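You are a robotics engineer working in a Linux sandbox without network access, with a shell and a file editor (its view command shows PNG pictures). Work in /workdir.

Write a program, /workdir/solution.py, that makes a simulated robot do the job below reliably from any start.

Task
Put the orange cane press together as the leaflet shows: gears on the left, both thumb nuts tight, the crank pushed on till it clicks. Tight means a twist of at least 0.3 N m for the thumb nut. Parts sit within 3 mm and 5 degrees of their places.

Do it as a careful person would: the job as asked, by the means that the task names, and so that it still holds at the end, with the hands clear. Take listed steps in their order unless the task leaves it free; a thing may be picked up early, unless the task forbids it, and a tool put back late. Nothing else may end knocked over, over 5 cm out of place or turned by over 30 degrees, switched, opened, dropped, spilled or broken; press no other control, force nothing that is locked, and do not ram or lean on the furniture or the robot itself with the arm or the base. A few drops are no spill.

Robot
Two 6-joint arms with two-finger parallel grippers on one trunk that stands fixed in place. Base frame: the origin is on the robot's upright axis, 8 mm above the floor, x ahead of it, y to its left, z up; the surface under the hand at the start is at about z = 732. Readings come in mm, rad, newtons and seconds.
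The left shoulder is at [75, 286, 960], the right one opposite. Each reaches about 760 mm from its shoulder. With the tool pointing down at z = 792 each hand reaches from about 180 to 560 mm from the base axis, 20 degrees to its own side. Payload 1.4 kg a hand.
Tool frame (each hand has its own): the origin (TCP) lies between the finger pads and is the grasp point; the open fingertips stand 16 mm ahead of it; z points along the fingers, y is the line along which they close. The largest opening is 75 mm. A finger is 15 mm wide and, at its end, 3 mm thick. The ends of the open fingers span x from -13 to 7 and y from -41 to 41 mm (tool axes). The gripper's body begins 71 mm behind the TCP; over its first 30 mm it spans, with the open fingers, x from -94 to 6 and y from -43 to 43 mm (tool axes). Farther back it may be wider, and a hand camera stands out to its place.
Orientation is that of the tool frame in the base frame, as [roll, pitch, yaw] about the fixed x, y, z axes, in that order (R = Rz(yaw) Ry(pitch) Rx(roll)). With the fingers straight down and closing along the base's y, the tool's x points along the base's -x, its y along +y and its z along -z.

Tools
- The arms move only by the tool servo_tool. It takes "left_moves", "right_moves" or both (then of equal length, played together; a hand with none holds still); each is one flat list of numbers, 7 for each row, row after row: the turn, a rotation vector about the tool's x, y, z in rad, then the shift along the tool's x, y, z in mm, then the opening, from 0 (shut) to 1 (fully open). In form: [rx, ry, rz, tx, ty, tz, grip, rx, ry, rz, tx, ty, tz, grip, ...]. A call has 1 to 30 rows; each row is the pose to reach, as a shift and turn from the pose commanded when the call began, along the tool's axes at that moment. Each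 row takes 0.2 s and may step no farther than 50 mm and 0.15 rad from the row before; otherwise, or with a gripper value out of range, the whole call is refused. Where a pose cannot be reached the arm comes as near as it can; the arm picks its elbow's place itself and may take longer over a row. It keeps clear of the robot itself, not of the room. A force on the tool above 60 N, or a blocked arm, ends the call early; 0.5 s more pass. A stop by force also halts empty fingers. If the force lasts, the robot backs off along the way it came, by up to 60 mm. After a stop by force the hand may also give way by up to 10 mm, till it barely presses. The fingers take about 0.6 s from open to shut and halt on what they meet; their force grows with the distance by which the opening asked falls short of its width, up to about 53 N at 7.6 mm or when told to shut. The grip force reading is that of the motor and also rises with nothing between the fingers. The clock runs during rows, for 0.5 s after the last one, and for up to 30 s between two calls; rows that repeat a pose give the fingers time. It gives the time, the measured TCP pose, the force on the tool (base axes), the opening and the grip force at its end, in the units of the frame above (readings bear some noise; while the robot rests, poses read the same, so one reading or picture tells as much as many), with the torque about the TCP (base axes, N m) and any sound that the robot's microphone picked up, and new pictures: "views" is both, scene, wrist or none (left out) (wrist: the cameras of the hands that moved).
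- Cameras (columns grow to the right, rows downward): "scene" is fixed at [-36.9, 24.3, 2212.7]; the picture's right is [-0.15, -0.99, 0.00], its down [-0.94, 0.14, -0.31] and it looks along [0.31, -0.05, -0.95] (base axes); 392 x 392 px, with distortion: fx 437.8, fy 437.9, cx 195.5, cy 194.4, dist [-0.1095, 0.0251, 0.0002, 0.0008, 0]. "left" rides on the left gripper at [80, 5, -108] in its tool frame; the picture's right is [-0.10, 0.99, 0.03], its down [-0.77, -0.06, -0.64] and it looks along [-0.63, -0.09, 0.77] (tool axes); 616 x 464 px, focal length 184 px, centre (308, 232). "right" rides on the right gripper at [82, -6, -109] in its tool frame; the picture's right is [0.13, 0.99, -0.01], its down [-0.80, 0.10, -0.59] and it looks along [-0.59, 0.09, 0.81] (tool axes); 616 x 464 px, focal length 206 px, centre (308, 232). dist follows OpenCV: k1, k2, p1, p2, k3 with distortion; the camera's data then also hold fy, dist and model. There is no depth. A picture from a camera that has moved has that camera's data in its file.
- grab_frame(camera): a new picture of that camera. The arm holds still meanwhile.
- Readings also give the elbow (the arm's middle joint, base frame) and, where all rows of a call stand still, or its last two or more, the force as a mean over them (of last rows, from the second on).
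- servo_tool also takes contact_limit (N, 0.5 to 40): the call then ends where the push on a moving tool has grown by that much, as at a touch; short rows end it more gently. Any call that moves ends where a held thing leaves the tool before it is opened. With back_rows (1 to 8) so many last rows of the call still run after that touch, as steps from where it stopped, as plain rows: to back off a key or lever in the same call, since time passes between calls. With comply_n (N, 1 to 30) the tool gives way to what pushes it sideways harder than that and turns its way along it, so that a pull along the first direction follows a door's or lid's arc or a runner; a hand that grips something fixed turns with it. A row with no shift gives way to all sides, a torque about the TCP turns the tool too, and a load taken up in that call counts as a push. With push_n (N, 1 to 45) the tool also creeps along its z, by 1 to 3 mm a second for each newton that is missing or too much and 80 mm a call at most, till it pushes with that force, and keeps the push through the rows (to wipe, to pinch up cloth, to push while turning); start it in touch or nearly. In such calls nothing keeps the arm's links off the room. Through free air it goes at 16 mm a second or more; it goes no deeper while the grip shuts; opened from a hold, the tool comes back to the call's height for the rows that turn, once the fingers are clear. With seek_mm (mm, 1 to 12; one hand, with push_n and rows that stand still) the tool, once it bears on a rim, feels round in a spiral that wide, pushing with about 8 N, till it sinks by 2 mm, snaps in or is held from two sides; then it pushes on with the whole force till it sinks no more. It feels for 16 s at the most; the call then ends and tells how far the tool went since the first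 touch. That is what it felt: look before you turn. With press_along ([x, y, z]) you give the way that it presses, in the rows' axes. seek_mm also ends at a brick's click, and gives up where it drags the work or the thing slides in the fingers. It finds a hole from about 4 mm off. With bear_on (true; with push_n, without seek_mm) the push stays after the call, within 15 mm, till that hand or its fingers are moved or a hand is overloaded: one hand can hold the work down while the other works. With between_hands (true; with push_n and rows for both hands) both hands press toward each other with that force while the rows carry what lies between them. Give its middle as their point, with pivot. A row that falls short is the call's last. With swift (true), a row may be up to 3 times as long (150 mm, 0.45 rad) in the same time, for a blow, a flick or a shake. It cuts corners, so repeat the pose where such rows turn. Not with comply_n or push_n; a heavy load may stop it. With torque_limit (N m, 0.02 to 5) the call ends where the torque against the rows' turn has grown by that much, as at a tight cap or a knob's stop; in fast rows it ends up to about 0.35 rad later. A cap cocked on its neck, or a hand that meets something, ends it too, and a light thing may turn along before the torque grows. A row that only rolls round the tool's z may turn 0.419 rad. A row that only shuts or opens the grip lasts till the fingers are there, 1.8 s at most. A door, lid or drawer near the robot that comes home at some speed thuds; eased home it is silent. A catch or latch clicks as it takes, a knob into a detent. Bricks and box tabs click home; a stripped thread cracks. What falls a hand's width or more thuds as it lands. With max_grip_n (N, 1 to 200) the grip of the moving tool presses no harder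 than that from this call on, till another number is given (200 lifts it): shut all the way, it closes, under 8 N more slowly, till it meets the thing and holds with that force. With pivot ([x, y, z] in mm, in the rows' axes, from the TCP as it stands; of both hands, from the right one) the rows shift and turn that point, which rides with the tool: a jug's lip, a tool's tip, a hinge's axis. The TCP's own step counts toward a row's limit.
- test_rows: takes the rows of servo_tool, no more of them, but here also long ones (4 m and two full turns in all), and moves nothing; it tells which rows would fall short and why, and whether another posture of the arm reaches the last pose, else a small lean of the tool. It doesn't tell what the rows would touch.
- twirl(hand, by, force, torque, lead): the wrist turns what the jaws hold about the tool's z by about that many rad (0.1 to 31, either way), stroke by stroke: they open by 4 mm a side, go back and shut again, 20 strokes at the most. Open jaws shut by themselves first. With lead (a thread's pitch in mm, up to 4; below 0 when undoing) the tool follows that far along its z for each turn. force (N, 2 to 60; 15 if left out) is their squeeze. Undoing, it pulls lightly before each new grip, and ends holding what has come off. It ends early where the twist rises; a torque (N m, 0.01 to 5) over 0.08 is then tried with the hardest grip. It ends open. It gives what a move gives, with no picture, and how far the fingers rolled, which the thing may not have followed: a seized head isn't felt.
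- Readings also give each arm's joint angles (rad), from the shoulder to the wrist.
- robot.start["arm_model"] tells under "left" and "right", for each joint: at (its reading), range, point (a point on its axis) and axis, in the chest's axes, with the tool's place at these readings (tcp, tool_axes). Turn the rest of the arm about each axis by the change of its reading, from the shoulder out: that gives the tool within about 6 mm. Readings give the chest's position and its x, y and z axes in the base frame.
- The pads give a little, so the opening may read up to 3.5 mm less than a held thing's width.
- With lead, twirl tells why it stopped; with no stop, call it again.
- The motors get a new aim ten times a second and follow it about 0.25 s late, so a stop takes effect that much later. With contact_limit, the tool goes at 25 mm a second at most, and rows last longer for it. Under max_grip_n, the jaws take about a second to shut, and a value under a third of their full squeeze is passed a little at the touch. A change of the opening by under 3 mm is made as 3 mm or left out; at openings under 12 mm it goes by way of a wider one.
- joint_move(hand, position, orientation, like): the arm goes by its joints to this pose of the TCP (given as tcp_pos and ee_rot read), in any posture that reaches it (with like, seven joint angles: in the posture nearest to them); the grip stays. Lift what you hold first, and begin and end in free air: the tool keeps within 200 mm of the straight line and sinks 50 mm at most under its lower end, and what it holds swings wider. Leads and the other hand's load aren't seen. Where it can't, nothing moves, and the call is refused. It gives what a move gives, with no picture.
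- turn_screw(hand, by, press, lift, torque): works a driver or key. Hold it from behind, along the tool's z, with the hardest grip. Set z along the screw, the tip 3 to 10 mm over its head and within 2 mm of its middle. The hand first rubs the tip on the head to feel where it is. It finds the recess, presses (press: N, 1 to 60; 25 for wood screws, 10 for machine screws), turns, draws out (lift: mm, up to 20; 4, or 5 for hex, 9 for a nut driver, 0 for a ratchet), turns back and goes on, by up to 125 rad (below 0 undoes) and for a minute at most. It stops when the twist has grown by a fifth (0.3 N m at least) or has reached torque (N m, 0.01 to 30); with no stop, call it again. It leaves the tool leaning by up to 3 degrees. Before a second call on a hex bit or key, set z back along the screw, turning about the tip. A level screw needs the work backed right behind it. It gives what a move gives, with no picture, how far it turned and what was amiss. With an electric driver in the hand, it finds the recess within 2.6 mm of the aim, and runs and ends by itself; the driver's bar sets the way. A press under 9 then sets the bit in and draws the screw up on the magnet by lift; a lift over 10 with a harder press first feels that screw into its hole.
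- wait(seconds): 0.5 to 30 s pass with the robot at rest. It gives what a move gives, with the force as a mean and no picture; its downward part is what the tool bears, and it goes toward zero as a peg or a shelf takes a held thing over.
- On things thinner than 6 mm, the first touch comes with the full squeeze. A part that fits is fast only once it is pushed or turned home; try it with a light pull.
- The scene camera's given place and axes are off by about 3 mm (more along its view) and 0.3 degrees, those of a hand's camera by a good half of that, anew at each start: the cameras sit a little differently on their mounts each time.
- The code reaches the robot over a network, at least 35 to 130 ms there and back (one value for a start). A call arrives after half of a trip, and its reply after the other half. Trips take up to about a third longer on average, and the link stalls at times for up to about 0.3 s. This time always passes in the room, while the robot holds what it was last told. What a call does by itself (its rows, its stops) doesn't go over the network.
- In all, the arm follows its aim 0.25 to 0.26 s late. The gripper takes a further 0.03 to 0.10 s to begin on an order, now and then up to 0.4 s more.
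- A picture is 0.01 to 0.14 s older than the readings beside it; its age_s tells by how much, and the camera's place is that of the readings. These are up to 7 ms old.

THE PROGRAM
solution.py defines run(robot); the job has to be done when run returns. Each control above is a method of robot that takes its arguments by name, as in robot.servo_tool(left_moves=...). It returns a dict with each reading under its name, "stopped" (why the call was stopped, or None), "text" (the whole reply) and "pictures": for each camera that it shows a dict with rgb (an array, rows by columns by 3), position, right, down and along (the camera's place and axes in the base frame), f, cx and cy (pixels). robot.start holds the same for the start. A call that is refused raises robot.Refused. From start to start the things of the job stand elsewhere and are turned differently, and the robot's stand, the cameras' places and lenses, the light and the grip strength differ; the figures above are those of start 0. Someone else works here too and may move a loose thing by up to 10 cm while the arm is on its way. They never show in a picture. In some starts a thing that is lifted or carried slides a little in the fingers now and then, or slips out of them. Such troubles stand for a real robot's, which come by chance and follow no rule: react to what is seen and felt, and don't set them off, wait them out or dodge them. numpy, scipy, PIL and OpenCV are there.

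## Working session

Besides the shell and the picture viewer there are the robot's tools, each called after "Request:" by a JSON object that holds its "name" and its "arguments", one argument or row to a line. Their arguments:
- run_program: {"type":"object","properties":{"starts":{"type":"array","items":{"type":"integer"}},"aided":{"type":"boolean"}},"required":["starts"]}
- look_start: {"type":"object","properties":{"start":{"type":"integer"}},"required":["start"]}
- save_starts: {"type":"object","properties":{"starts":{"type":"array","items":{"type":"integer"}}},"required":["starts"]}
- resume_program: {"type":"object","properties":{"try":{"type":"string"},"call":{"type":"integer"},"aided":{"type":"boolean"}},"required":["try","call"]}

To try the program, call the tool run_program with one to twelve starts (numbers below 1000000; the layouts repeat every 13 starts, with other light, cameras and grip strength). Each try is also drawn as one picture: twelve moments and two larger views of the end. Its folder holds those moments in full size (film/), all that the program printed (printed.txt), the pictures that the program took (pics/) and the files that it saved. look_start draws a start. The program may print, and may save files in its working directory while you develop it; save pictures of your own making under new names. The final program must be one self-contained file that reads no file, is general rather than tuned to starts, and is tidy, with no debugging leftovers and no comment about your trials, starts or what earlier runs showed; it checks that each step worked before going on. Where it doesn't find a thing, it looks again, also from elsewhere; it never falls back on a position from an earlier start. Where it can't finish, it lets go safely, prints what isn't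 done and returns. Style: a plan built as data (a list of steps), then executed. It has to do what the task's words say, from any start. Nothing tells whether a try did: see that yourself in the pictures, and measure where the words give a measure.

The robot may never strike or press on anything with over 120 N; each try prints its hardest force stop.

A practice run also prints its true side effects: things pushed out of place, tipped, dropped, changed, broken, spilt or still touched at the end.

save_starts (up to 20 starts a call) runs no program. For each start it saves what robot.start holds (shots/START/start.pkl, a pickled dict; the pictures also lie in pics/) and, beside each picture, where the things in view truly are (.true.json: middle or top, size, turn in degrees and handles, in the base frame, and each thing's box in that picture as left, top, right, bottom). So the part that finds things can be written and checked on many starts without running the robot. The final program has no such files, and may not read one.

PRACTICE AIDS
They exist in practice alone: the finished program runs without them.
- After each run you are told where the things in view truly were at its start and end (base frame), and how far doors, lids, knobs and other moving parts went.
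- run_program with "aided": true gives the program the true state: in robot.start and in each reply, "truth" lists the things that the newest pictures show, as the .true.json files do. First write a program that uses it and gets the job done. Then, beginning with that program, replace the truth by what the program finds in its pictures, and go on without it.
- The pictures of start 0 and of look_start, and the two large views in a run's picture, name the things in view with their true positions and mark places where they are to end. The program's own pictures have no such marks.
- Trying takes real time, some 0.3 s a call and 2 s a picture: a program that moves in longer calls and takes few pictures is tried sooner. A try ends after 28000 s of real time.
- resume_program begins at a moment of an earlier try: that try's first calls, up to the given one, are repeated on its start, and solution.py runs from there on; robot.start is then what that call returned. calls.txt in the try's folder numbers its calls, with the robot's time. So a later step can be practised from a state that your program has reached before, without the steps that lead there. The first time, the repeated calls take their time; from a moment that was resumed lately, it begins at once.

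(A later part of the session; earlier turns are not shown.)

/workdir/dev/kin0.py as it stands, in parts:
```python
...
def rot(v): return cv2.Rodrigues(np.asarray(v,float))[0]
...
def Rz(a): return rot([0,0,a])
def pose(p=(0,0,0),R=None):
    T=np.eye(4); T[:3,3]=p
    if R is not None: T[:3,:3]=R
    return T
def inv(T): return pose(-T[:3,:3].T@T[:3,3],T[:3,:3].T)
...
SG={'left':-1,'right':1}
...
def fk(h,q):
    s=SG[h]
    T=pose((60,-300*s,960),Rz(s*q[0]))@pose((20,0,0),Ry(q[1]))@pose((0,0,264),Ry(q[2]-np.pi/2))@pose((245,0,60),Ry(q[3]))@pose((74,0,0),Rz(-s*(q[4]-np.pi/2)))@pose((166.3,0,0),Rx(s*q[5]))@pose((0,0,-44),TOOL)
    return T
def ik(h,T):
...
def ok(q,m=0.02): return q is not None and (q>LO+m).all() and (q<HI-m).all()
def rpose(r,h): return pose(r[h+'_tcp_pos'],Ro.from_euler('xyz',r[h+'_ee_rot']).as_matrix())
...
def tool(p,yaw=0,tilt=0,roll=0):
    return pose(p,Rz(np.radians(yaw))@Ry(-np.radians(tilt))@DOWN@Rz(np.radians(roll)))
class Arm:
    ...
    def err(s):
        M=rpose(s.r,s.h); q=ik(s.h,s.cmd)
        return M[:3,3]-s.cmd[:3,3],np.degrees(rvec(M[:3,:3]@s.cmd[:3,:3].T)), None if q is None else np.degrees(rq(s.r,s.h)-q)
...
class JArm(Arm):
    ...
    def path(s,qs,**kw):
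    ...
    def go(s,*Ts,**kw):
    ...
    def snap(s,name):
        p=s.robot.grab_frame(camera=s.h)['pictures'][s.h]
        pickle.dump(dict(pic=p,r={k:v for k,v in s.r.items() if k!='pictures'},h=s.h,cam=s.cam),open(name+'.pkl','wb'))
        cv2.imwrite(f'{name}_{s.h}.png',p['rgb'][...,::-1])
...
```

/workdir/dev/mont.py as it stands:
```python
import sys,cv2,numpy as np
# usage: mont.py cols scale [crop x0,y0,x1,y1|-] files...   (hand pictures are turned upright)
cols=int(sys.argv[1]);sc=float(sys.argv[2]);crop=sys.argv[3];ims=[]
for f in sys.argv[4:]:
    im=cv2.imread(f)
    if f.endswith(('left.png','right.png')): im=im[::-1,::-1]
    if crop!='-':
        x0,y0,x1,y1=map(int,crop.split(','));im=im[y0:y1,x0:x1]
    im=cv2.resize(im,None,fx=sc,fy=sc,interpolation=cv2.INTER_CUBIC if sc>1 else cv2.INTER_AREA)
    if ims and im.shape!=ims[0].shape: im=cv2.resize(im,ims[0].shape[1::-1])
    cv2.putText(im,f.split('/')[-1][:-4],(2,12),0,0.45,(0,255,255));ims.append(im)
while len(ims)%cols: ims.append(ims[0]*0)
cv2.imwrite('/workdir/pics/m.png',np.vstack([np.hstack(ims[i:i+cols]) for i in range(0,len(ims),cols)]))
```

View /workdir/pics/m.png

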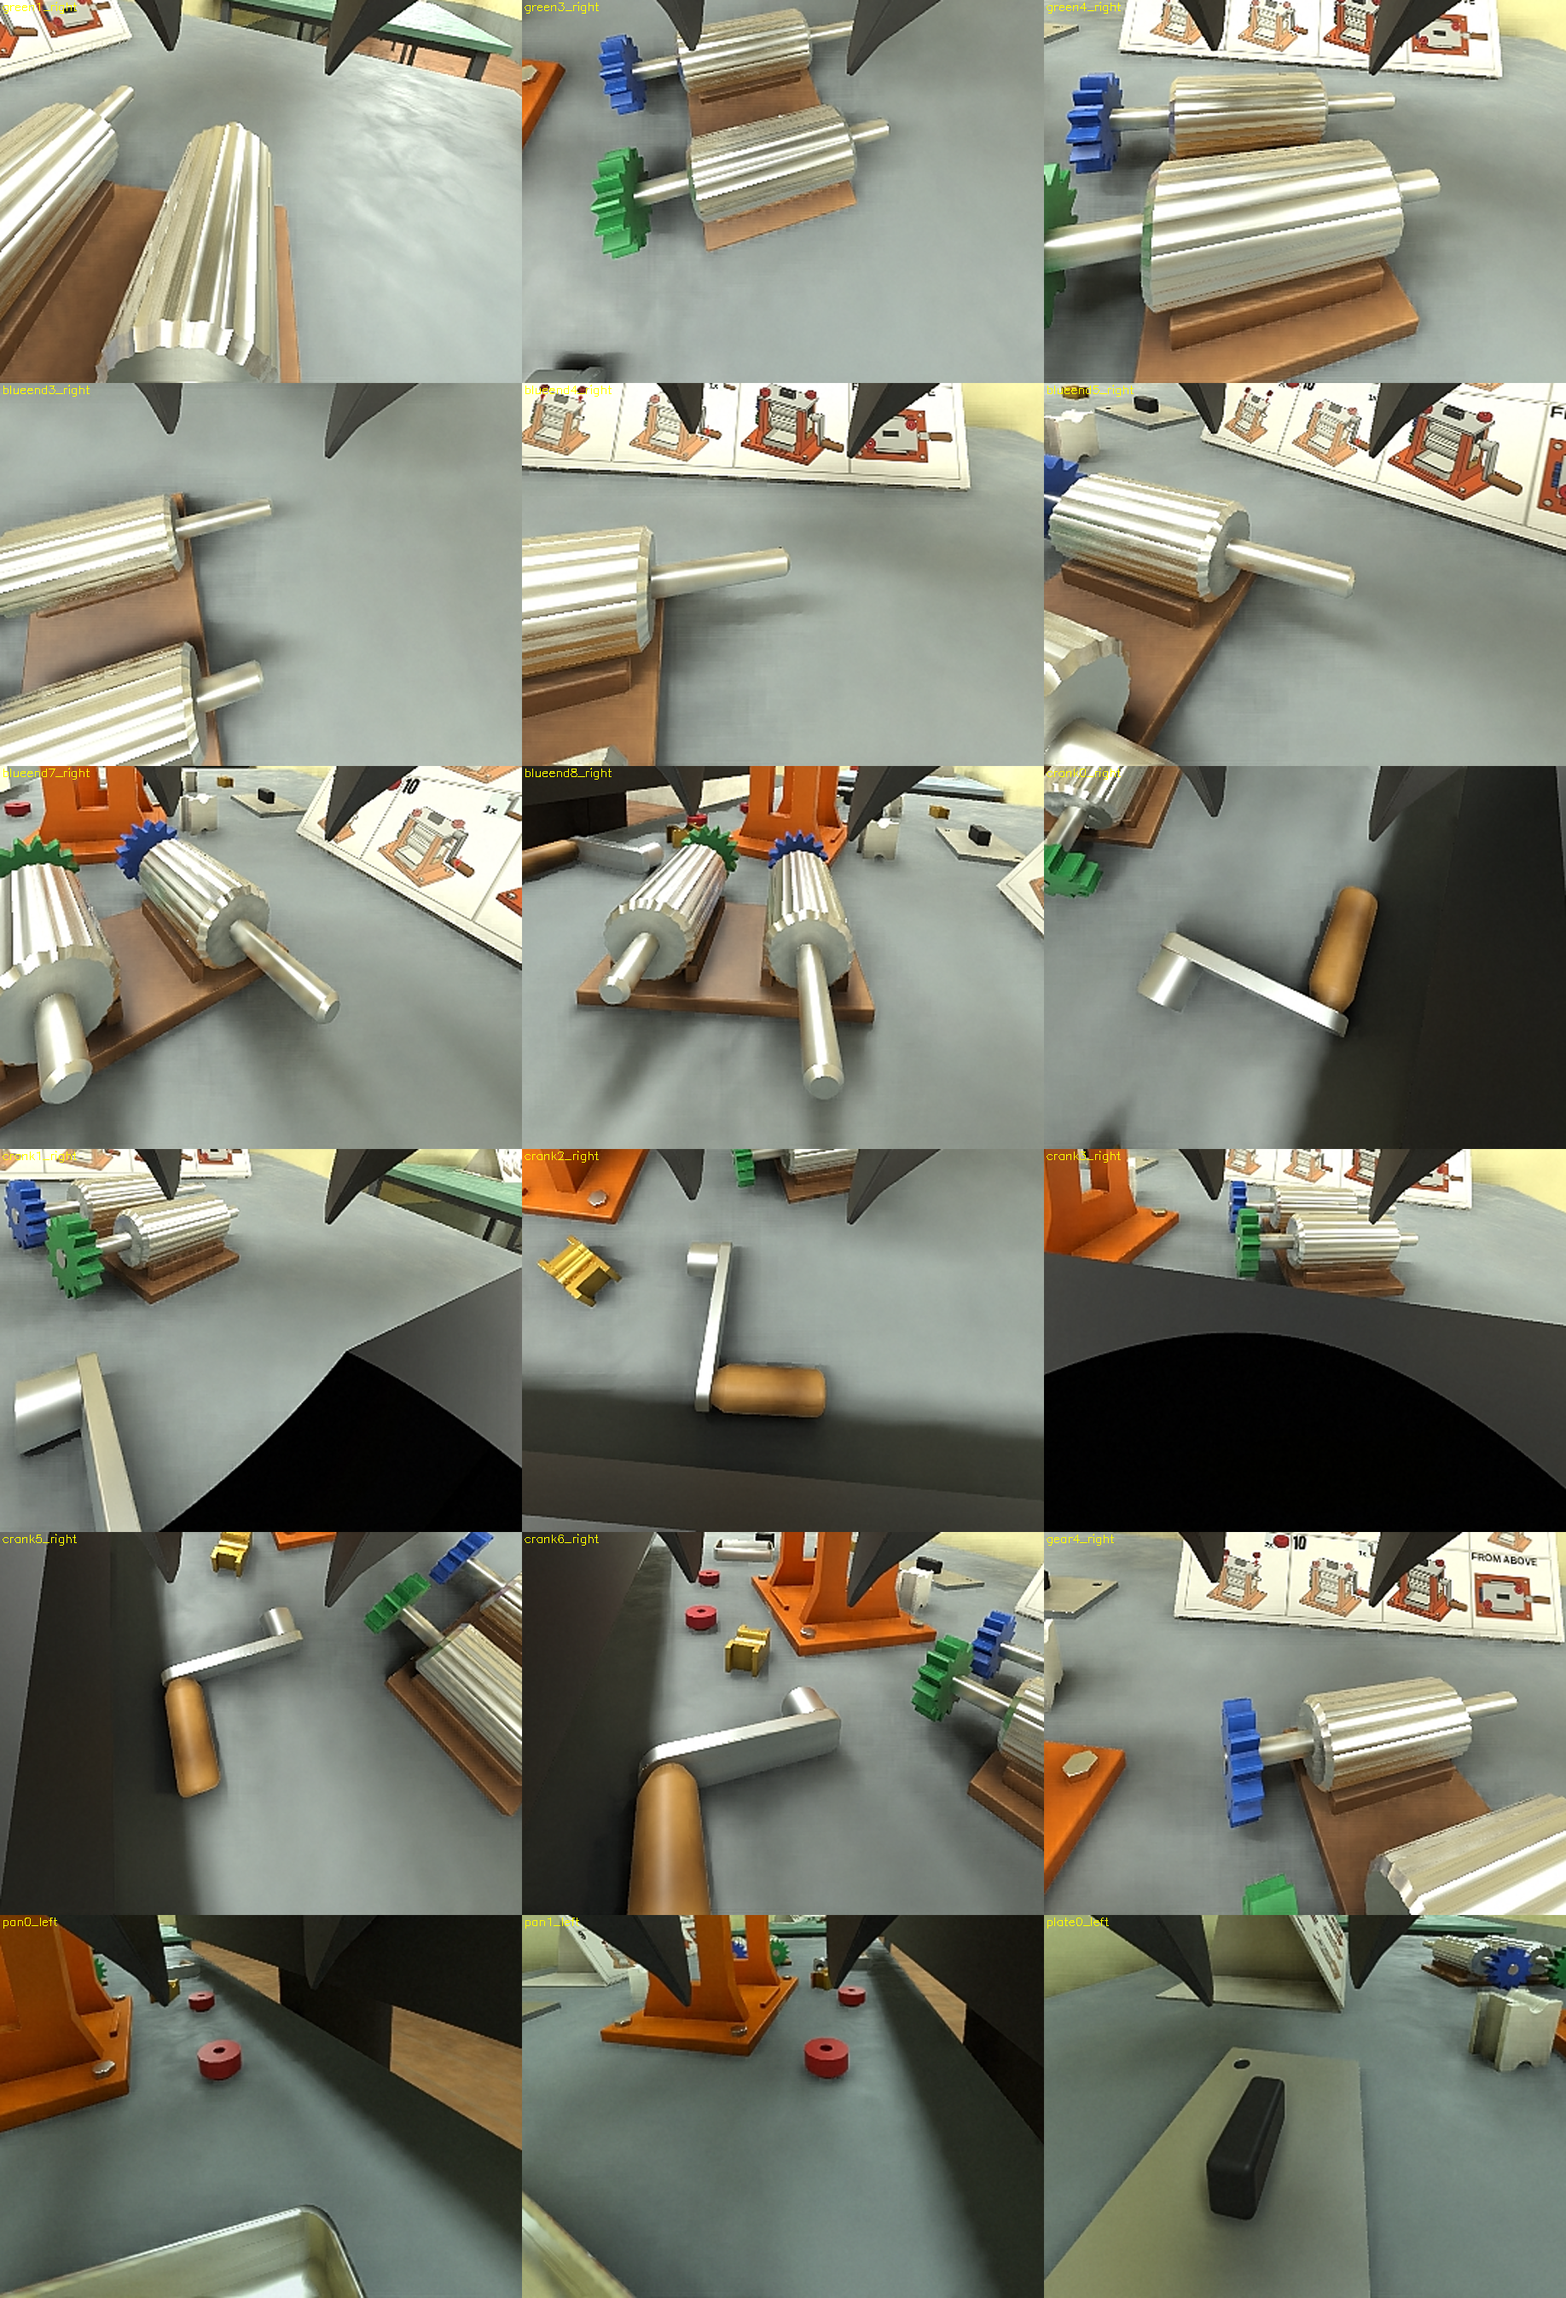

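```bash
cd /workdir; cat >> dev/kin0.py <<'EOF'
def sync(s):
    T=fk(s.h,s.q)
    try:
        s.r=s.robot.joint_move(hand=s.h,position=[float(v) for v in T[:3,3]],orientation=[float(v) for v in Ro.from_matrix(T[:3,:3]).as_euler('xyz')]); s.cmd=T
        print('sync',[l for l in s.r['text'].split('\n') if not l.startswith(('left_','right_','chest'))],*s.err())
    except Exception as e: print('sync',e)
JArm.sync=sync
EOF
cat > solution.py <<'EOF'
import sys; sys.path.insert(0,'/workdir/dev')
from kin0 import *
def run(robot):
    R=JArm(robot,'right'); L=JArm(robot,'left')
    n=0
    for A,s in [(L,1),(R,-1)]:
        A.sync()
        A.go(tool((400,75+s*230,990),0,20))
        c=np.array([360,75,0])
        for d,z,yaw,tilt in [((0,0),990,0,5),((40,0),970,0,25),((60,0),960,0,45),((0,50),960,0,5),((40,50),950,0,30),((60,50),950,0,50),((30,20),950,-40,40),((0,10),950,-80,40),((0,20),960,-80,10),((0,-40),970,-80,30),((0,60),960,-80,45),((-30,20),960,-120,20),((0,140),960,-80,40),((0,140),900,-80,40),((0,140),850,-80,45),((-20,130),860,-50,45),((0,150),990,-40,20),((30,60),960,40,20),((0,50),970,65,5)]:
            T=tool(c+[d[0],s*d[1],z],s*yaw,tilt)
            if not ok(ik(A.h,T),.05): print('skip',d,z,yaw,tilt); continue
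            r=A.go(T); A.snap(f'f{n:02d}'); print(n,yaw,tilt,rpose(A.r,A.h)[:3,3]-T[:3,3]); n+=1
            if 'out of reach' in r['text']: A.sync()
        A.go(tool((350,s*450,990),0,20))
    robot.grab_frame(camera='scene')
EOF
```

```text
(no output)
```

Request:
{"name": "run_program", "arguments": {
  "starts": [43],
  "aided": true
}}

```text
start 43: the program ran to its end; ended at 84 s after 73 calls; force stops 0; side effects: none; picture: runs/009_start43/film.png
truly, at the start (base frame, mm): juice pan middle [250.0, 247.0, 751.0], turned -103.0 degrees; brass bearing middle [562.0, 362.0, 750.0], turned -164.0 degrees; brass bearing middle [245.0, -30.0, 750.0], turned 150.0 degrees; white bearing middle [459.0, 44.0, 762.0], turned -64.0 degrees; white bearing middle [475.0, 311.0, 762.0], turned 11.0 degrees; black bearing middle [370.0, 389.0, 756.0], turned -112.0 degrees; black bearing middle [437.0, 242.0, 756.0], turned -43.0 degrees; green gear roller middle [361.0, -184.0, 771.0], turned -90.0 degrees; blue gear roller middle [432.0, -172.0, 771.0], turned -104.0 degrees; top plate middle [588.0, 159.0, 754.0], turned -86.0 degrees; thumb nut middle [233.0, 161.0, 748.0], turned -133.0 degrees; thumb nut middle [215.0, 37.0, 748.0], turned -88.0 degrees; press crank middle [226.0, -142.0, 751.0], turned -178.0 degrees; roller rest middle [396.0, -178.0, 749.0], turned -70.0 degrees; press leaflet middle [684.0, -200.0, 873.0], turned -85.0 degrees
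truly, at the end (base frame, mm): juice pan middle [250.0, 247.0, 751.0], turned -103.0 degrees; brass bearing middle [562.0, 362.0, 750.0], turned -164.0 degrees; brass bearing middle [245.0, -30.0, 750.0], turned 150.0 degrees; white bearing middle [459.0, 44.0, 762.0], turned -64.0 degrees; white bearing middle [475.0, 311.0, 762.0], turned 11.0 degrees; black bearing middle [370.0, 389.0, 756.0], turned -112.0 degrees; black bearing middle [437.0, 242.0, 756.0], turned -43.0 degrees; green gear roller middle [361.0, -184.0, 771.0], turned -90.0 degrees; blue gear roller middle [432.0, -172.0, 771.0], turned -104.0 degrees; top plate middle [588.0, 159.0, 754.0], turned -86.0 degrees; thumb nut middle [233.0, 161.0, 748.0], turned -133.0 degrees; thumb nut middle [215.0, 37.0, 748.0], turned -88.0 degrees; press crank middle [226.0, -142.0, 751.0], turned -178.0 degrees; roller rest middle [396.0, -178.0, 749.0], turned -70.0 degrees; press leaflet middle [684.0, -200.0, 873.0], turned -85.0 degrees
sync ['clock: 0.8'] [0.1 0.  0. ] [-0.   -0.06 -0.  ] [-0.07 -0.05 -0.02 -0.11 -0.04 -0.09]
0 0 5 [-1.7  1.8 -1.7]
1 0 25 [-2.4  1.1 -3.9]
2 0 45 [-1.9  1.8 -3.6]
3 0 5 [-2.2  0.  -2.9]
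4 0 30 [-0.9  1.1 -3. ]
5 0 50 [-2.3  1.9 -2.8]
6 -40 40 [-1.3 -0.3 -2.5]
7 -80 40 [-0.9 -0.3 -3.9]
8 -80 10 [-0.5  1.6 -2.6]
9 -80 30 [ 0.   0.5 -2.9]
10 -80 45 [-0.8  0.5 -2. ]
11 -120 20 [ 0.5  1.2 -3.2]
12 -80 40 [-0.4  1.  -1.7]
13 -80 40 [-2.6  0.5 -4.8]
14 -80 45 [-4.3  0.7 -4.9]
15 -50 45 [-2.3  1.2 -1.6]
16 -40 20 [-1.2  0.6 -3.9]
17 40 20 [ 0.8  0.7 -3.3]
18 65 5 [-2.2  0.7 -1.7]
sync ['clock: 49.2'] [0.1 0.2 0. ] [-0.    0.    0.11] [ 0.01  0.04 -0.04 -0.08  0.04 -0.01]
skip (0, 0) 990 0 5
19 0 25 [-1.8  0.8 -0.6]
20 0 45 [ -2.2  -0.3 -10.1]
skip (0, 50) 960 0 5
21 0 30 [ 1.7 -2.8 -7.5]
22 0 50 [-2.2 -0.5 -7. ]
23 -40 40 [-1.  -0.5 -8.4]
24 -80 40 [-1.  -2.6 -3.1]
skip (0, 20) 960 -80 10
25 -80 30 [-2.   1.7 -1.5]
26 -80 45 [ 0.4 -4.4 -5.6]
27 -120 20 [-0.9 -1.3 -1. ]
28 -80 40 [-1.  -1.6 -3.1]
29 -80 40 [-1.7 -2.6 -5.3]
30 -80 45 [-2.8 -2.2 -5.1]
31 -50 45 [-2.2 -1.  -3.1]
32 -40 20 [ 0.5 -0.7 -3.8]
skip (30, 60) 960 40 20
skip (0, 50) 970 65 5
```

```bash
cd /workdir; r=$(ls -d runs/* | tail -1); python3 dev/mont.py 3 1.4 90,130,530,464 $r/f{00,02,03,04,05,06,07,08,09,11,12,13,14,15,17}_left.png
```

```text
(no output)
```

View /workdir/pics/m.png

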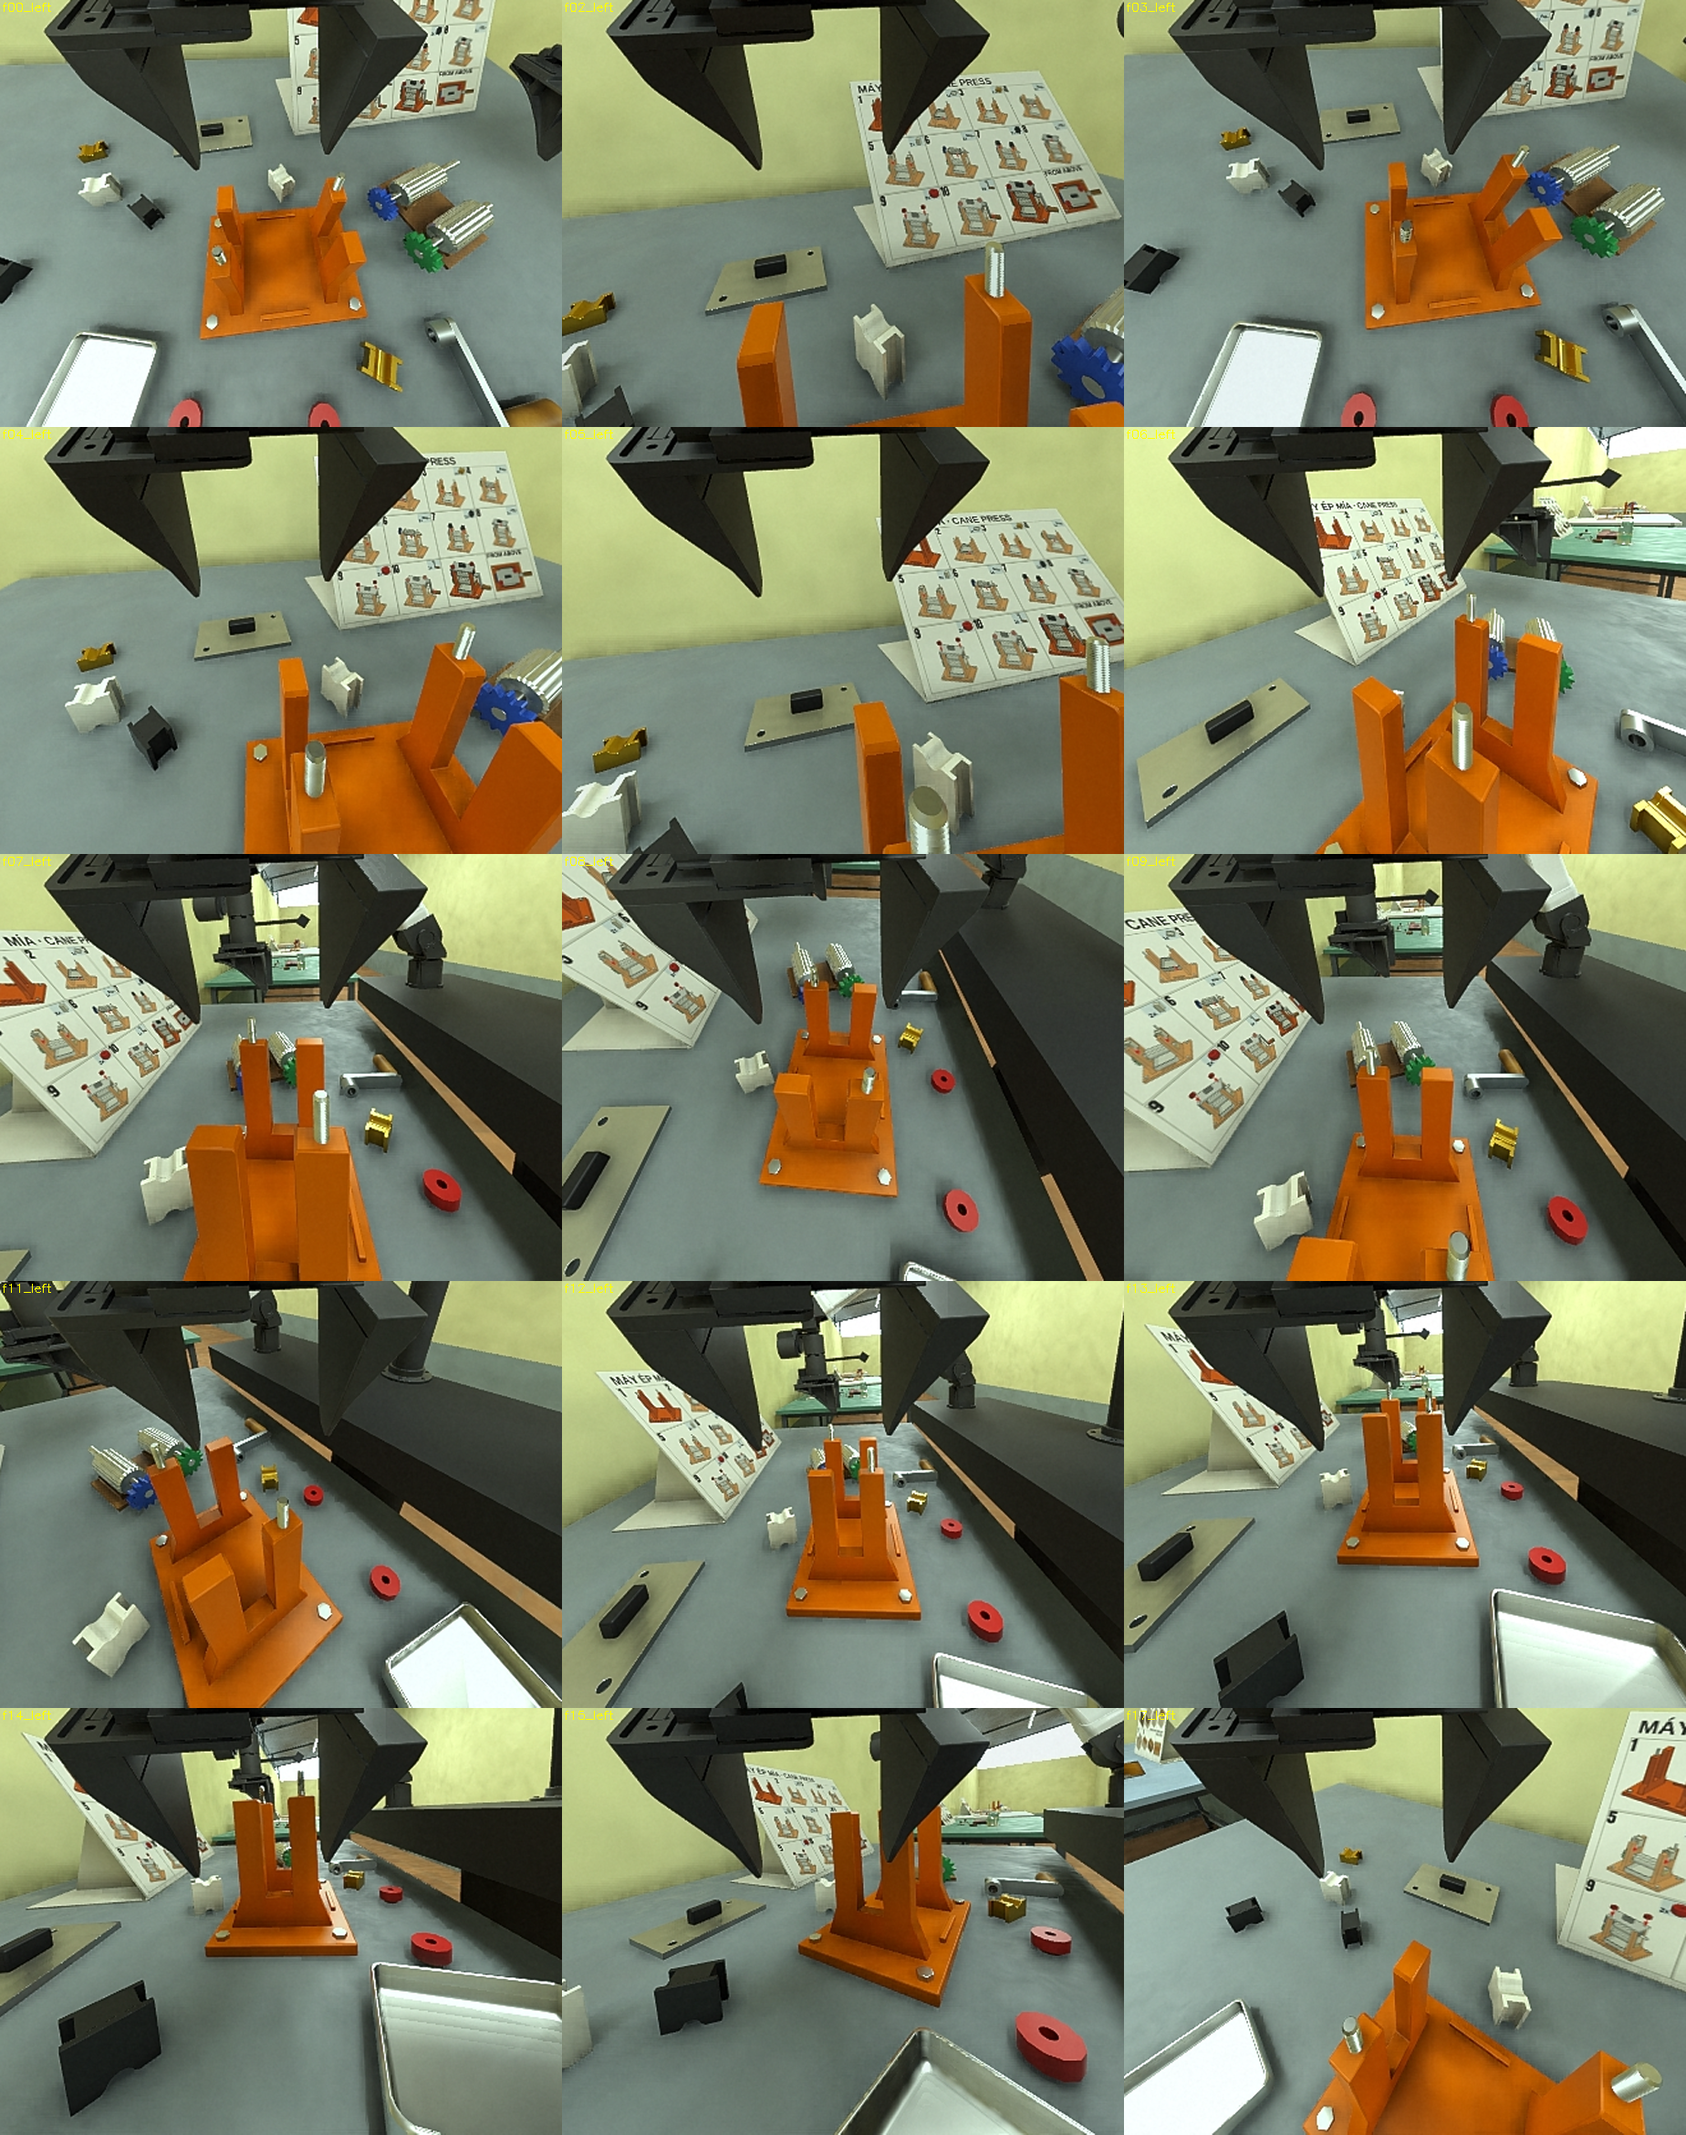

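```bash
cd /workdir; cat > dev/zoom.py <<'EOF'
import sys,cv2,numpy as np
# zoom.py scale file:x0,y0,x1,y1 ...  raw pixel coords, with grid ticks; shown upright
sc=int(sys.argv[1]);ims=[]
for a in sys.argv[2:]:
    f,c=a.split(':');x0,y0,x1,y1=map(int,c.split(','))
    im=cv2.imread(f)[y0:y1,x0:x1]
    im=(255*(im/255.)**0.7).astype(np.uint8)
    im=cv2.resize(im,None,fx=sc,fy=sc,interpolation=cv2.INTER_CUBIC)
    for x in range((x0+19)//20*20,x1,20):
        cv2.putText(im,str(x),(int((x-x0+.5)*sc)-12,10),0,0.4,(0,255,255))
        for y in range((y0+19)//20*20,y1,20): cv2.circle(im,(int((x-x0+.5)*sc),int((y-y0+.5)*sc)),1,(255,0,255),-1)
    for y in range((y0+19)//20*20,y1,20): cv2.putText(im,str(y),(0,int((y-y0+.5)*sc)+4),0,0.4,(0,255,255))
    ims.append(im)
H=max(i.shape[0] for i in ims)
cv2.imwrite('/workdir/pics/m.png',np.hstack([np.pad(i,((0,H-i.shape[0]),(0,4),(0,0))) for i in ims]))
EOF
r=runs/009_start43; python3 dev/zoom.py 4 $r/f14_left.png:230,120,380,290 $r/f15_left.png:200,90,360,280 $r/f06_left.png:170,0,350,220
```

```text
(no output)
```

View /workdir/pics/m.png

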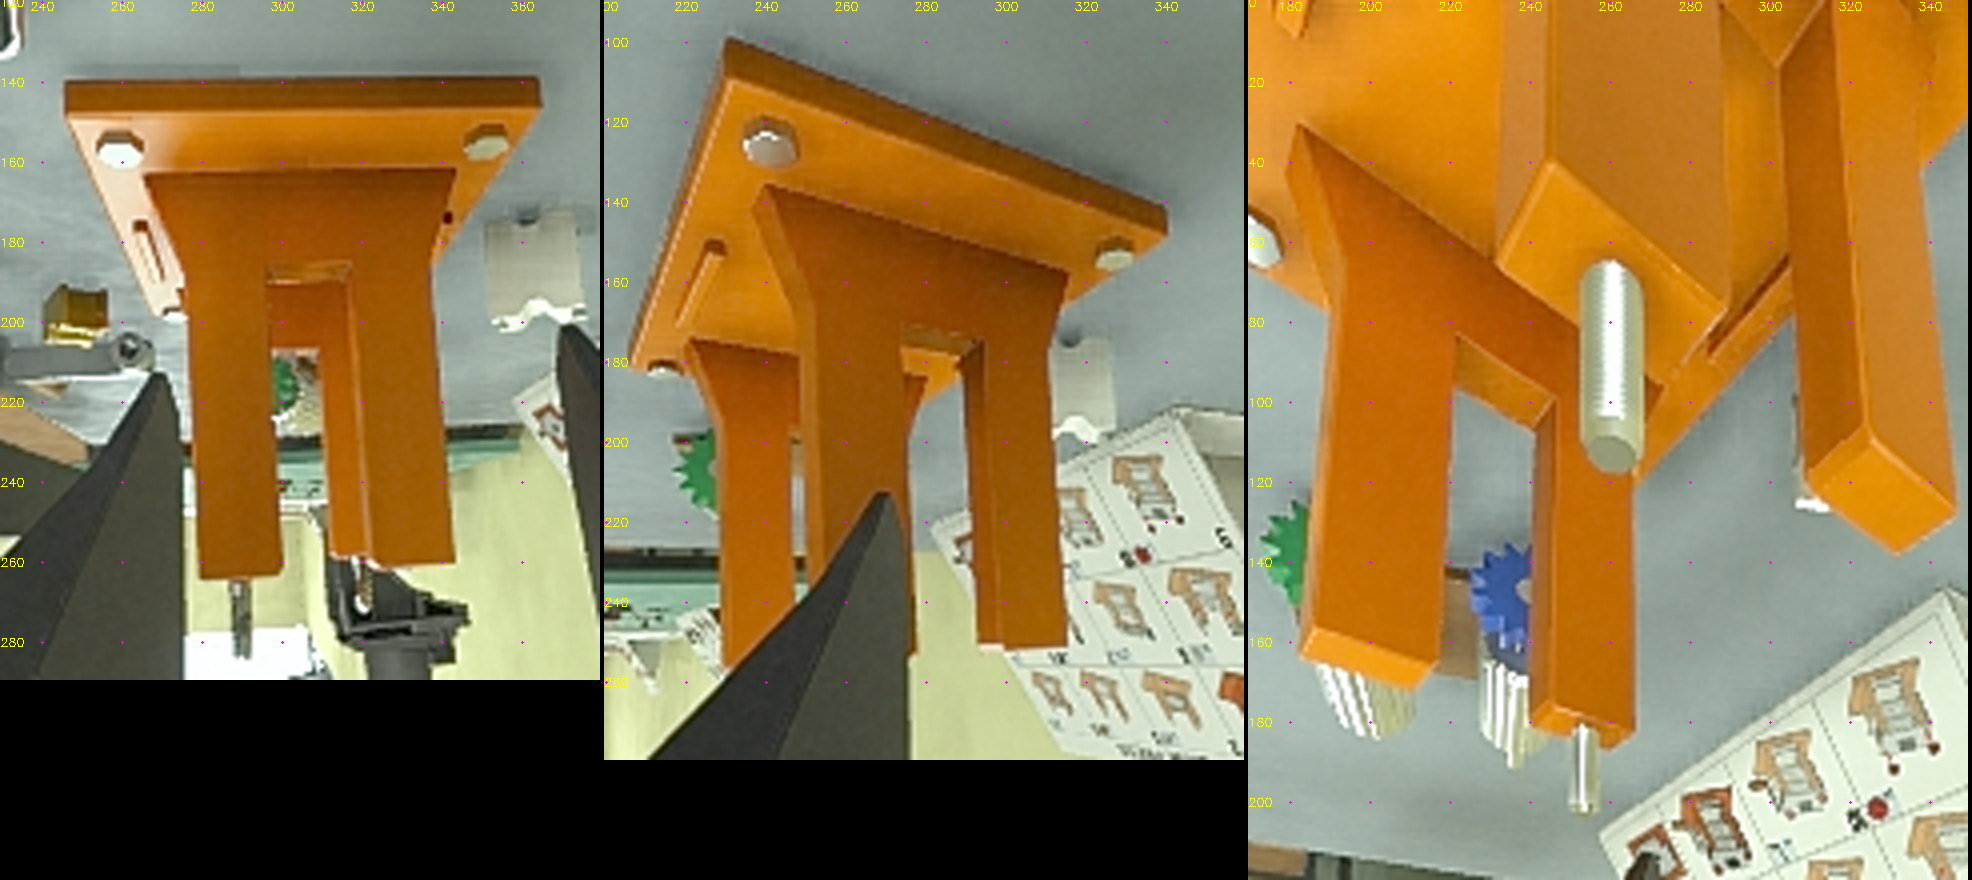

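```bash
cd /workdir/dev; cat > vis0.py <<'EOF'
from kin0 import *
from scipy.spatial import ConvexHull
import glob
def apply(T,P): return P@T[:3,:3].T+T[:3,3]
def twist(x): return pose(x[:3],rot(x[3:6]))
def box(x,y,z): return np.array([(a,b,c) for a in x for b in y for c in z],float)
def prism(outline,axis,span):
    return np.array([np.insert(np.array(p,float),axis,s) for p in outline for s in span])
def lathe(profile,axis,centre=(0,0),n=24):
    a=np.arange(n)*2*np.pi/n
    return np.vstack([prism(np.c_[np.cos(a),np.sin(a)]*r+centre,axis,[s]) for s,r in profile])
class Shape:
    def __init__(s,solids,step=2.5,rings=()):
        s.solids=solids; planes=[];E=[]
        for k,V in enumerate(solids):
            H=ConvexHull(V); eq=H.equations
            planes.append(eq[np.unique(eq.round(4),axis=0,return_index=True)[1]])
            for i,(tri,nb) in enumerate(zip(H.simplices,H.neighbors)):
                for c,j in enumerate(nb):
                    cs=eq[i,:3]@eq[j,:3]
                    if j<i or cs>0.9999: continue
                    a,b=V[np.delete(tri,c)]; L=np.linalg.norm(b-a); n=max(1,int(round(L/step)))
                    for t in (np.arange(n)+.5)/n: E.append([*(a+(b-a)*t),*((b-a)/n),*eq[i,:3],*eq[j,:3],cs<0.8,k])
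        F=max(map(len,planes))
        s.planes=np.array([np.vstack([p,np.repeat(p[:1],F-len(p),0)]) for p in planes],np.float32)
        s.flat=np.vstack(planes).astype(np.float32); s.first=np.cumsum([0]+[len(p) for p in planes[:-1]])
        E=np.array(E); P,N1,N2=E[:,:3],E[:,6:9],E[:,9:12]
        def unit(v): return v/np.maximum(np.linalg.norm(v,axis=1,keepdims=True),1e-9)
        c=(N1*N2).sum(1,keepdims=True); A1=unit(N1*c-N2); A2=unit(N2*c-N1)   # directions into face 1 / 2
        ins=lambda Q: s.depth(Q)<0
        cov1=ins(P+.15*N1+.3*A1); cov2=ins(P+.15*N2+.3*A2)
        ext1=ins(P-.02*N1-.3*A1); ext2=ins(P-.02*N2-.3*A2)
        out=ins(P+.2*unit(N1+N2))
        keep=~(cov1&cov2)&((cov1^cov2)&out|~(cov1|cov2|out|ext1|ext2)|(cov1&~cov2&~ext2)|(cov2&~cov1&~ext1))
        s.hollow=((cov1|cov2)&out)[keep]
        E=E[keep]
        for c,axis,r in rings:
            R=lathe([(c[axis],r)],axis,np.delete(c,axis),16); D=(np.roll(R,-1,0)-np.roll(R,1,0))/2; n=np.tile(np.eye(3)[axis],(16,1))
            E=np.vstack([E,np.c_[R,D,n,-n,np.ones(16),np.zeros(16)]]); s.hollow=np.r_[s.hollow,np.ones(16,bool)]
        s.P,s.D,s.N1,s.N2,s.sharp=E[:,:3],E[:,3:6],E[:,6:9],E[:,9:12],E[:,12]>0
    def depth(s,Q):
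        return np.maximum.reduceat(Q.astype(np.float32)@s.flat[:,:3].T+s.flat[:,3],s.first,axis=1).min(1)
    def hides(s,eye,Q,grow=-0.1):
        a=(s.flat[:,:3]@eye+s.flat[:,3]-grow).astype(np.float32); b=(Q-eye).astype(np.float32)@s.flat[:,:3].T
        b[np.abs(b)<1e-6]=1e-6
        t=-a/b
        t0=np.maximum.reduceat(np.where(b<0,t,0),s.first,axis=1); t1=np.minimum.reduceat(np.where(b>0,t,1),s.first,axis=1)
        return (np.maximum(t0,0)<np.minimum(t1,1)).any(1)
    def seen(s,eye):
        v=eye-s.P; f1=(v*s.N1).sum(1)>0; f2=(v*s.N2).sum(1)>0
        i=np.flatnonzero((f1^f2)|(s.sharp&f1))
        return i[~s.hides(eye,s.P[i])]
class View:
    def __init__(s,p):
        s.rgb=p['rgb']; s.f=np.array([p['f'],p.get('fy',p['f'])]); s.c=np.array([p['cx'],p['cy']])-0.5; s.dist=p.get('dist')
        s.T=pose(p['position'],np.array([p['right'],p['down'],p['along']]).T)
        u,_,vt=np.linalg.svd(s.T[:3,:3]); s.T[:3,:3]=u@vt
        im=np.sqrt(s.rgb.astype(np.float32)+8)*16
        im=cv2.GaussianBlur(cv2.resize(im,None,fx=2,fy=2,interpolation=cv2.INTER_CUBIC),(0,0),1.0)
        gx=cv2.Sobel(im,-1,1,0,scale=.25);gy=cv2.Sobel(im,-1,0,1,scale=.25)
        s.J=np.dstack([(gx*gx).mean(2)-(gy*gy).mean(2),2*(gx*gy).mean(2)])
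        s.mask=np.zeros(s.rgb.shape[:2],np.uint8)
    def project(s,X):
        p=X[...,:2]/np.maximum(X[...,2:],1)
        if s.dist is not None:
            k1,k2,p1,p2,k3=s.dist; x,y=p[...,0],p[...,1]; r=np.minimum(x*x+y*y,2); g=1+r*(k1+r*(k2+r*k3))
            p=np.stack([x*g+2*p1*x*y+p2*(r+2*x*x),y*g+p1*(r+2*y*y)+2*p2*x*y],-1)
        return p*s.f+s.c
    def free(s,uv):
        h,w=s.mask.shape; i=np.round(uv).astype(int)
        return (i[:,0]>1)&(i[:,0]<w-2)&(i[:,1]>1)&(i[:,1]<h-2)&(s.mask[np.clip(i[:,1],0,h-1),np.clip(i[:,0],0,w-1)]==0)
    def edges(s,uv,n,reach):
        o=np.arange(-reach-.5,reach+.51,.5)
        Q=((uv[:,None]+o[:,None]*n[:,None])*2+.5).astype(np.float32)
        J=cv2.remap(s.J,Q,None,cv2.INTER_LINEAR)
        e=np.sqrt(np.maximum(J[...,0]*(n[:,:1]**2-n[:,1:]**2)+J[...,1]*2*n[:,:1]*n[:,1:],0))
        l,m,r=e[:,:-2],e[:,1:-1],e[:,2:]
        sc=np.where((m>=l)&(m>r),np.sqrt(m)*np.exp(-(o[1:-1]/reach)**2),0); k=sc.argmax(1); i=np.arange(len(uv))
        l,m,r=l[i,k],m[i,k],r[i,k]
        return o[1:-1][k]+.25*(l-r)/np.minimum(l-2*m+r,-1e-6)*(sc[i,k]>0), m*(sc[i,k]>0)
def match(v,shape,C,reach,others=()):
    eye=np.linalg.inv(C)[:3,3]; i=shape.seen(eye); X=apply(C,shape.P[i]); uv=v.project(X)
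    good=(X[:,2]>10)&v.free(uv)
    for sh,Co in others:
        Ci=np.linalg.inv(Co); good&=~sh.hides(Ci[:3,3],apply(Ci,X),0.5)
    i,X,uv=i[good],X[good],uv[good]
    if len(i)==0: return i,uv,uv,np.zeros(0),np.zeros(0)
    t=v.project(X+shape.D[i]@C[:3,:3].T)-uv; L=np.linalg.norm(t,axis=1)+1e-9; n=np.c_[-t[:,1],t[:,0]]/L[:,None]
    d,m=v.edges(uv,n,reach)
    return i,uv,n,d,np.minimum(L,6)/3*m**2/(m**2+25)
def draw(v,items,sc=3,crop=None):
    im=cv2.resize((255*(v.rgb[...,::-1]/255.)**0.75).astype(np.uint8),None,fx=sc,fy=sc,interpolation=cv2.INTER_CUBIC); al=[]
    for sh,C in items:
        i=sh.seen(np.linalg.inv(C)[:3,3]); X=apply(C,sh.P[i]); uv=v.project(X); uv=uv[(X[:,2]>10)&v.free(uv)]; al.append(uv)
        for p in uv: cv2.circle(im,tuple(np.round(((p+.5)*sc-.5)*16).astype(int)),10,(255,255,0),-1,cv2.LINE_AA,4)
    al=np.vstack(al)
    if crop and len(al):
        c=(al.min(0)+al.max(0))/2; r=max((al.max(0)-al.min(0)).max()/2+10,25)
        im=cv2.getRectSubPix(im,(int(2*r*sc),)*2,tuple(map(float,c*sc))); 
    if crop: im=cv2.resize(im,(crop,crop),interpolation=cv2.INTER_AREA)
    return np.ascontiguousarray(im[::-1,::-1]) if v.dist is None else im
def mont(ims,cols):
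    ims=list(ims)
    while len(ims)%cols: ims.append(ims[0]*0)
    cv2.imwrite('/workdir/pics/m.png',np.vstack([np.hstack(ims[i:i+cols]) for i in range(0,len(ims),cols)]))
def load(f):
    d=pickle.load(open(f,'rb')); v=View(d['pic']); v.h=d['h']; v.r=d['r']; v.cam=d['cam']; v.name=f.split('/')[-1][:-4]; v.tool=v.T@inv(v.cam); return v
def gripmask(vs):
    for h in SG:
        w=[v for v in vs if v.h==h]
        if not w: continue
        m=np.percentile(np.array([v.rgb.max(2) for v in w]),60,axis=0)<85
        m=cv2.dilate(cv2.morphologyEx(m.astype(np.uint8),cv2.MORPH_CLOSE,np.ones((9,9))),np.ones((7,7)))
        for v in w: v.mask=m
EOF
cat > fr0.py <<'EOF'
from vis0 import *
from scipy.optimize import least_squares
r='../runs/009_start43/'
vs={k:load(r+k+'.pkl') for k in ['f14','f15','f06']}
# params: bx,by,bh,yo,yi,xi,xo,top,slot,xf,zf,sx,sh
names='bx by bh yo yi xi xo top slot xf zf sx sh'.split()
p0=np.array([66,95,12,62,46,13,38,145,50,50,45,26,170.])
def pts(p):
    bx,by,bh,yo,yi,xi,xo,top,slot,xf,zf,sx,sh=p; ym=(yo+yi)/2
    a=lambda x,y:(230+x/4-.375,120+y/4-.375); b=lambda x,y:(200+(x-604)/4-.375,90+y/4-.375); c=lambda x,y:(170+(x-1248)/4-.375,y/4-.375)
    return [('f14',(-bx,by,0),a(65,83)),('f14',(bx,by,0),a(540,76)),('f14',(-bx,by,bh),a(65,114)),('f14',(bx,by,bh),a(543,106)),('f14',(-xf,yo,bh),a(144,175)),('f14',(xf,yo,bh),a(456,168)),('f14',(-xo,yo,zf),a(184,268)),('f14',(xo,yo,zf),a(432,262)),('f14',(-xo,yo,top),a(200,580)),('f14',(xo,yo,top),a(456,563)),('f14',(-xi,yo,slot),a(267,266)),('f14',(xi,yo,slot),a(351,262)),('f14',(-sx,ym,sh),a(243,658)),
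    ('f15',(-bx,by,0),b(727,38)),('f15',(-bx,by,bh),b(725,78)),('f15',(bx,by,0),b(1166,208)),('f15',(bx,by,bh),b(1168,234)),('f15',(-bx,-by,bh),b(629,365)),('f15',(-xf,yo,bh),b(766,184)),('f15',(-xf,yi,bh),b(752,205)),('f15',(xf,yo,bh),b(1068,270)),('f15',(-xf,-yi,bh),b(691,338)),('f15',(xo,yo,top),b(1067,647)),
    ('f06',(-xf,-yi,bh),c(1297,122)),('f06',(-xo,-yi,top),c(1311,625)),('f06',(-xo,-yo,top),c(1299,657)),('f06',(xo,-yi,top),c(1636,732)),('f06',(sx,-ym,sh),c(1584,806)),('f06',(-sx,ym,sh),c(1613,454)),('f06',(-xo,yo,top),c(1551,158)),('f06',(-xo,yi,top),c(1497,262)),('f06',(xo,yo,top),c(1957,511)),('f06',(xo,yi,top),c(1897,554)),('f06',(-xi,-yi,slot),c(1457,333)),('f06',(xi,-yi,slot),c(1555,400))]
def res(x):
    F=pose([x[13],x[14],740],Rz(x[15])); o=[]
    for k,P,uv in pts(x[:13]):
        j=list(vs).index(k); v=vs[k]; C=inv(v.tool@twist(x[16+6*j:22+6*j])@v.cam)@F
        o+=list(v.project(apply(C,np.array(P)))-uv)
    return np.r_[o,(x[16:].reshape(-1,6)/[8,8,8,.2,.2,.2]).ravel()]
s=least_squares(res,np.r_[p0,360,75,0,np.zeros(18)],x_scale='jac')
print(dict(zip(names,(s.x[:13]/0.941).round(1).tolist())),s.x[13:16]); print(s.x[16:].reshape(-1,6)*[1,1,1,57.3,57.3,57.3]); print(s.fun[:-18].std())
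EOF
python3 fr0.py
```

```text
{'bx': 71.4, 'by': 100.7, 'bh': 10.1, 'yo': 65.9, 'yi': 51.0, 'xi': 14.6, 'xo': 41.9, 'top': 147.0, 'slot': 44.3, 'xf': 54.0, 'zf': 44.4, 'sx': 29.1, 'sh': 173.2} [355.64  59.43  -0.01]
[[-2.22 -0.21 -0.66 -0.43 -0.23 -1.13]
 [ 1.06  1.33 -0.06  0.19 -1.23 -1.63]
 [ 0.56 -0.57  0.36  0.08 -0.72 -1.67]]
0.3736483654712085
```

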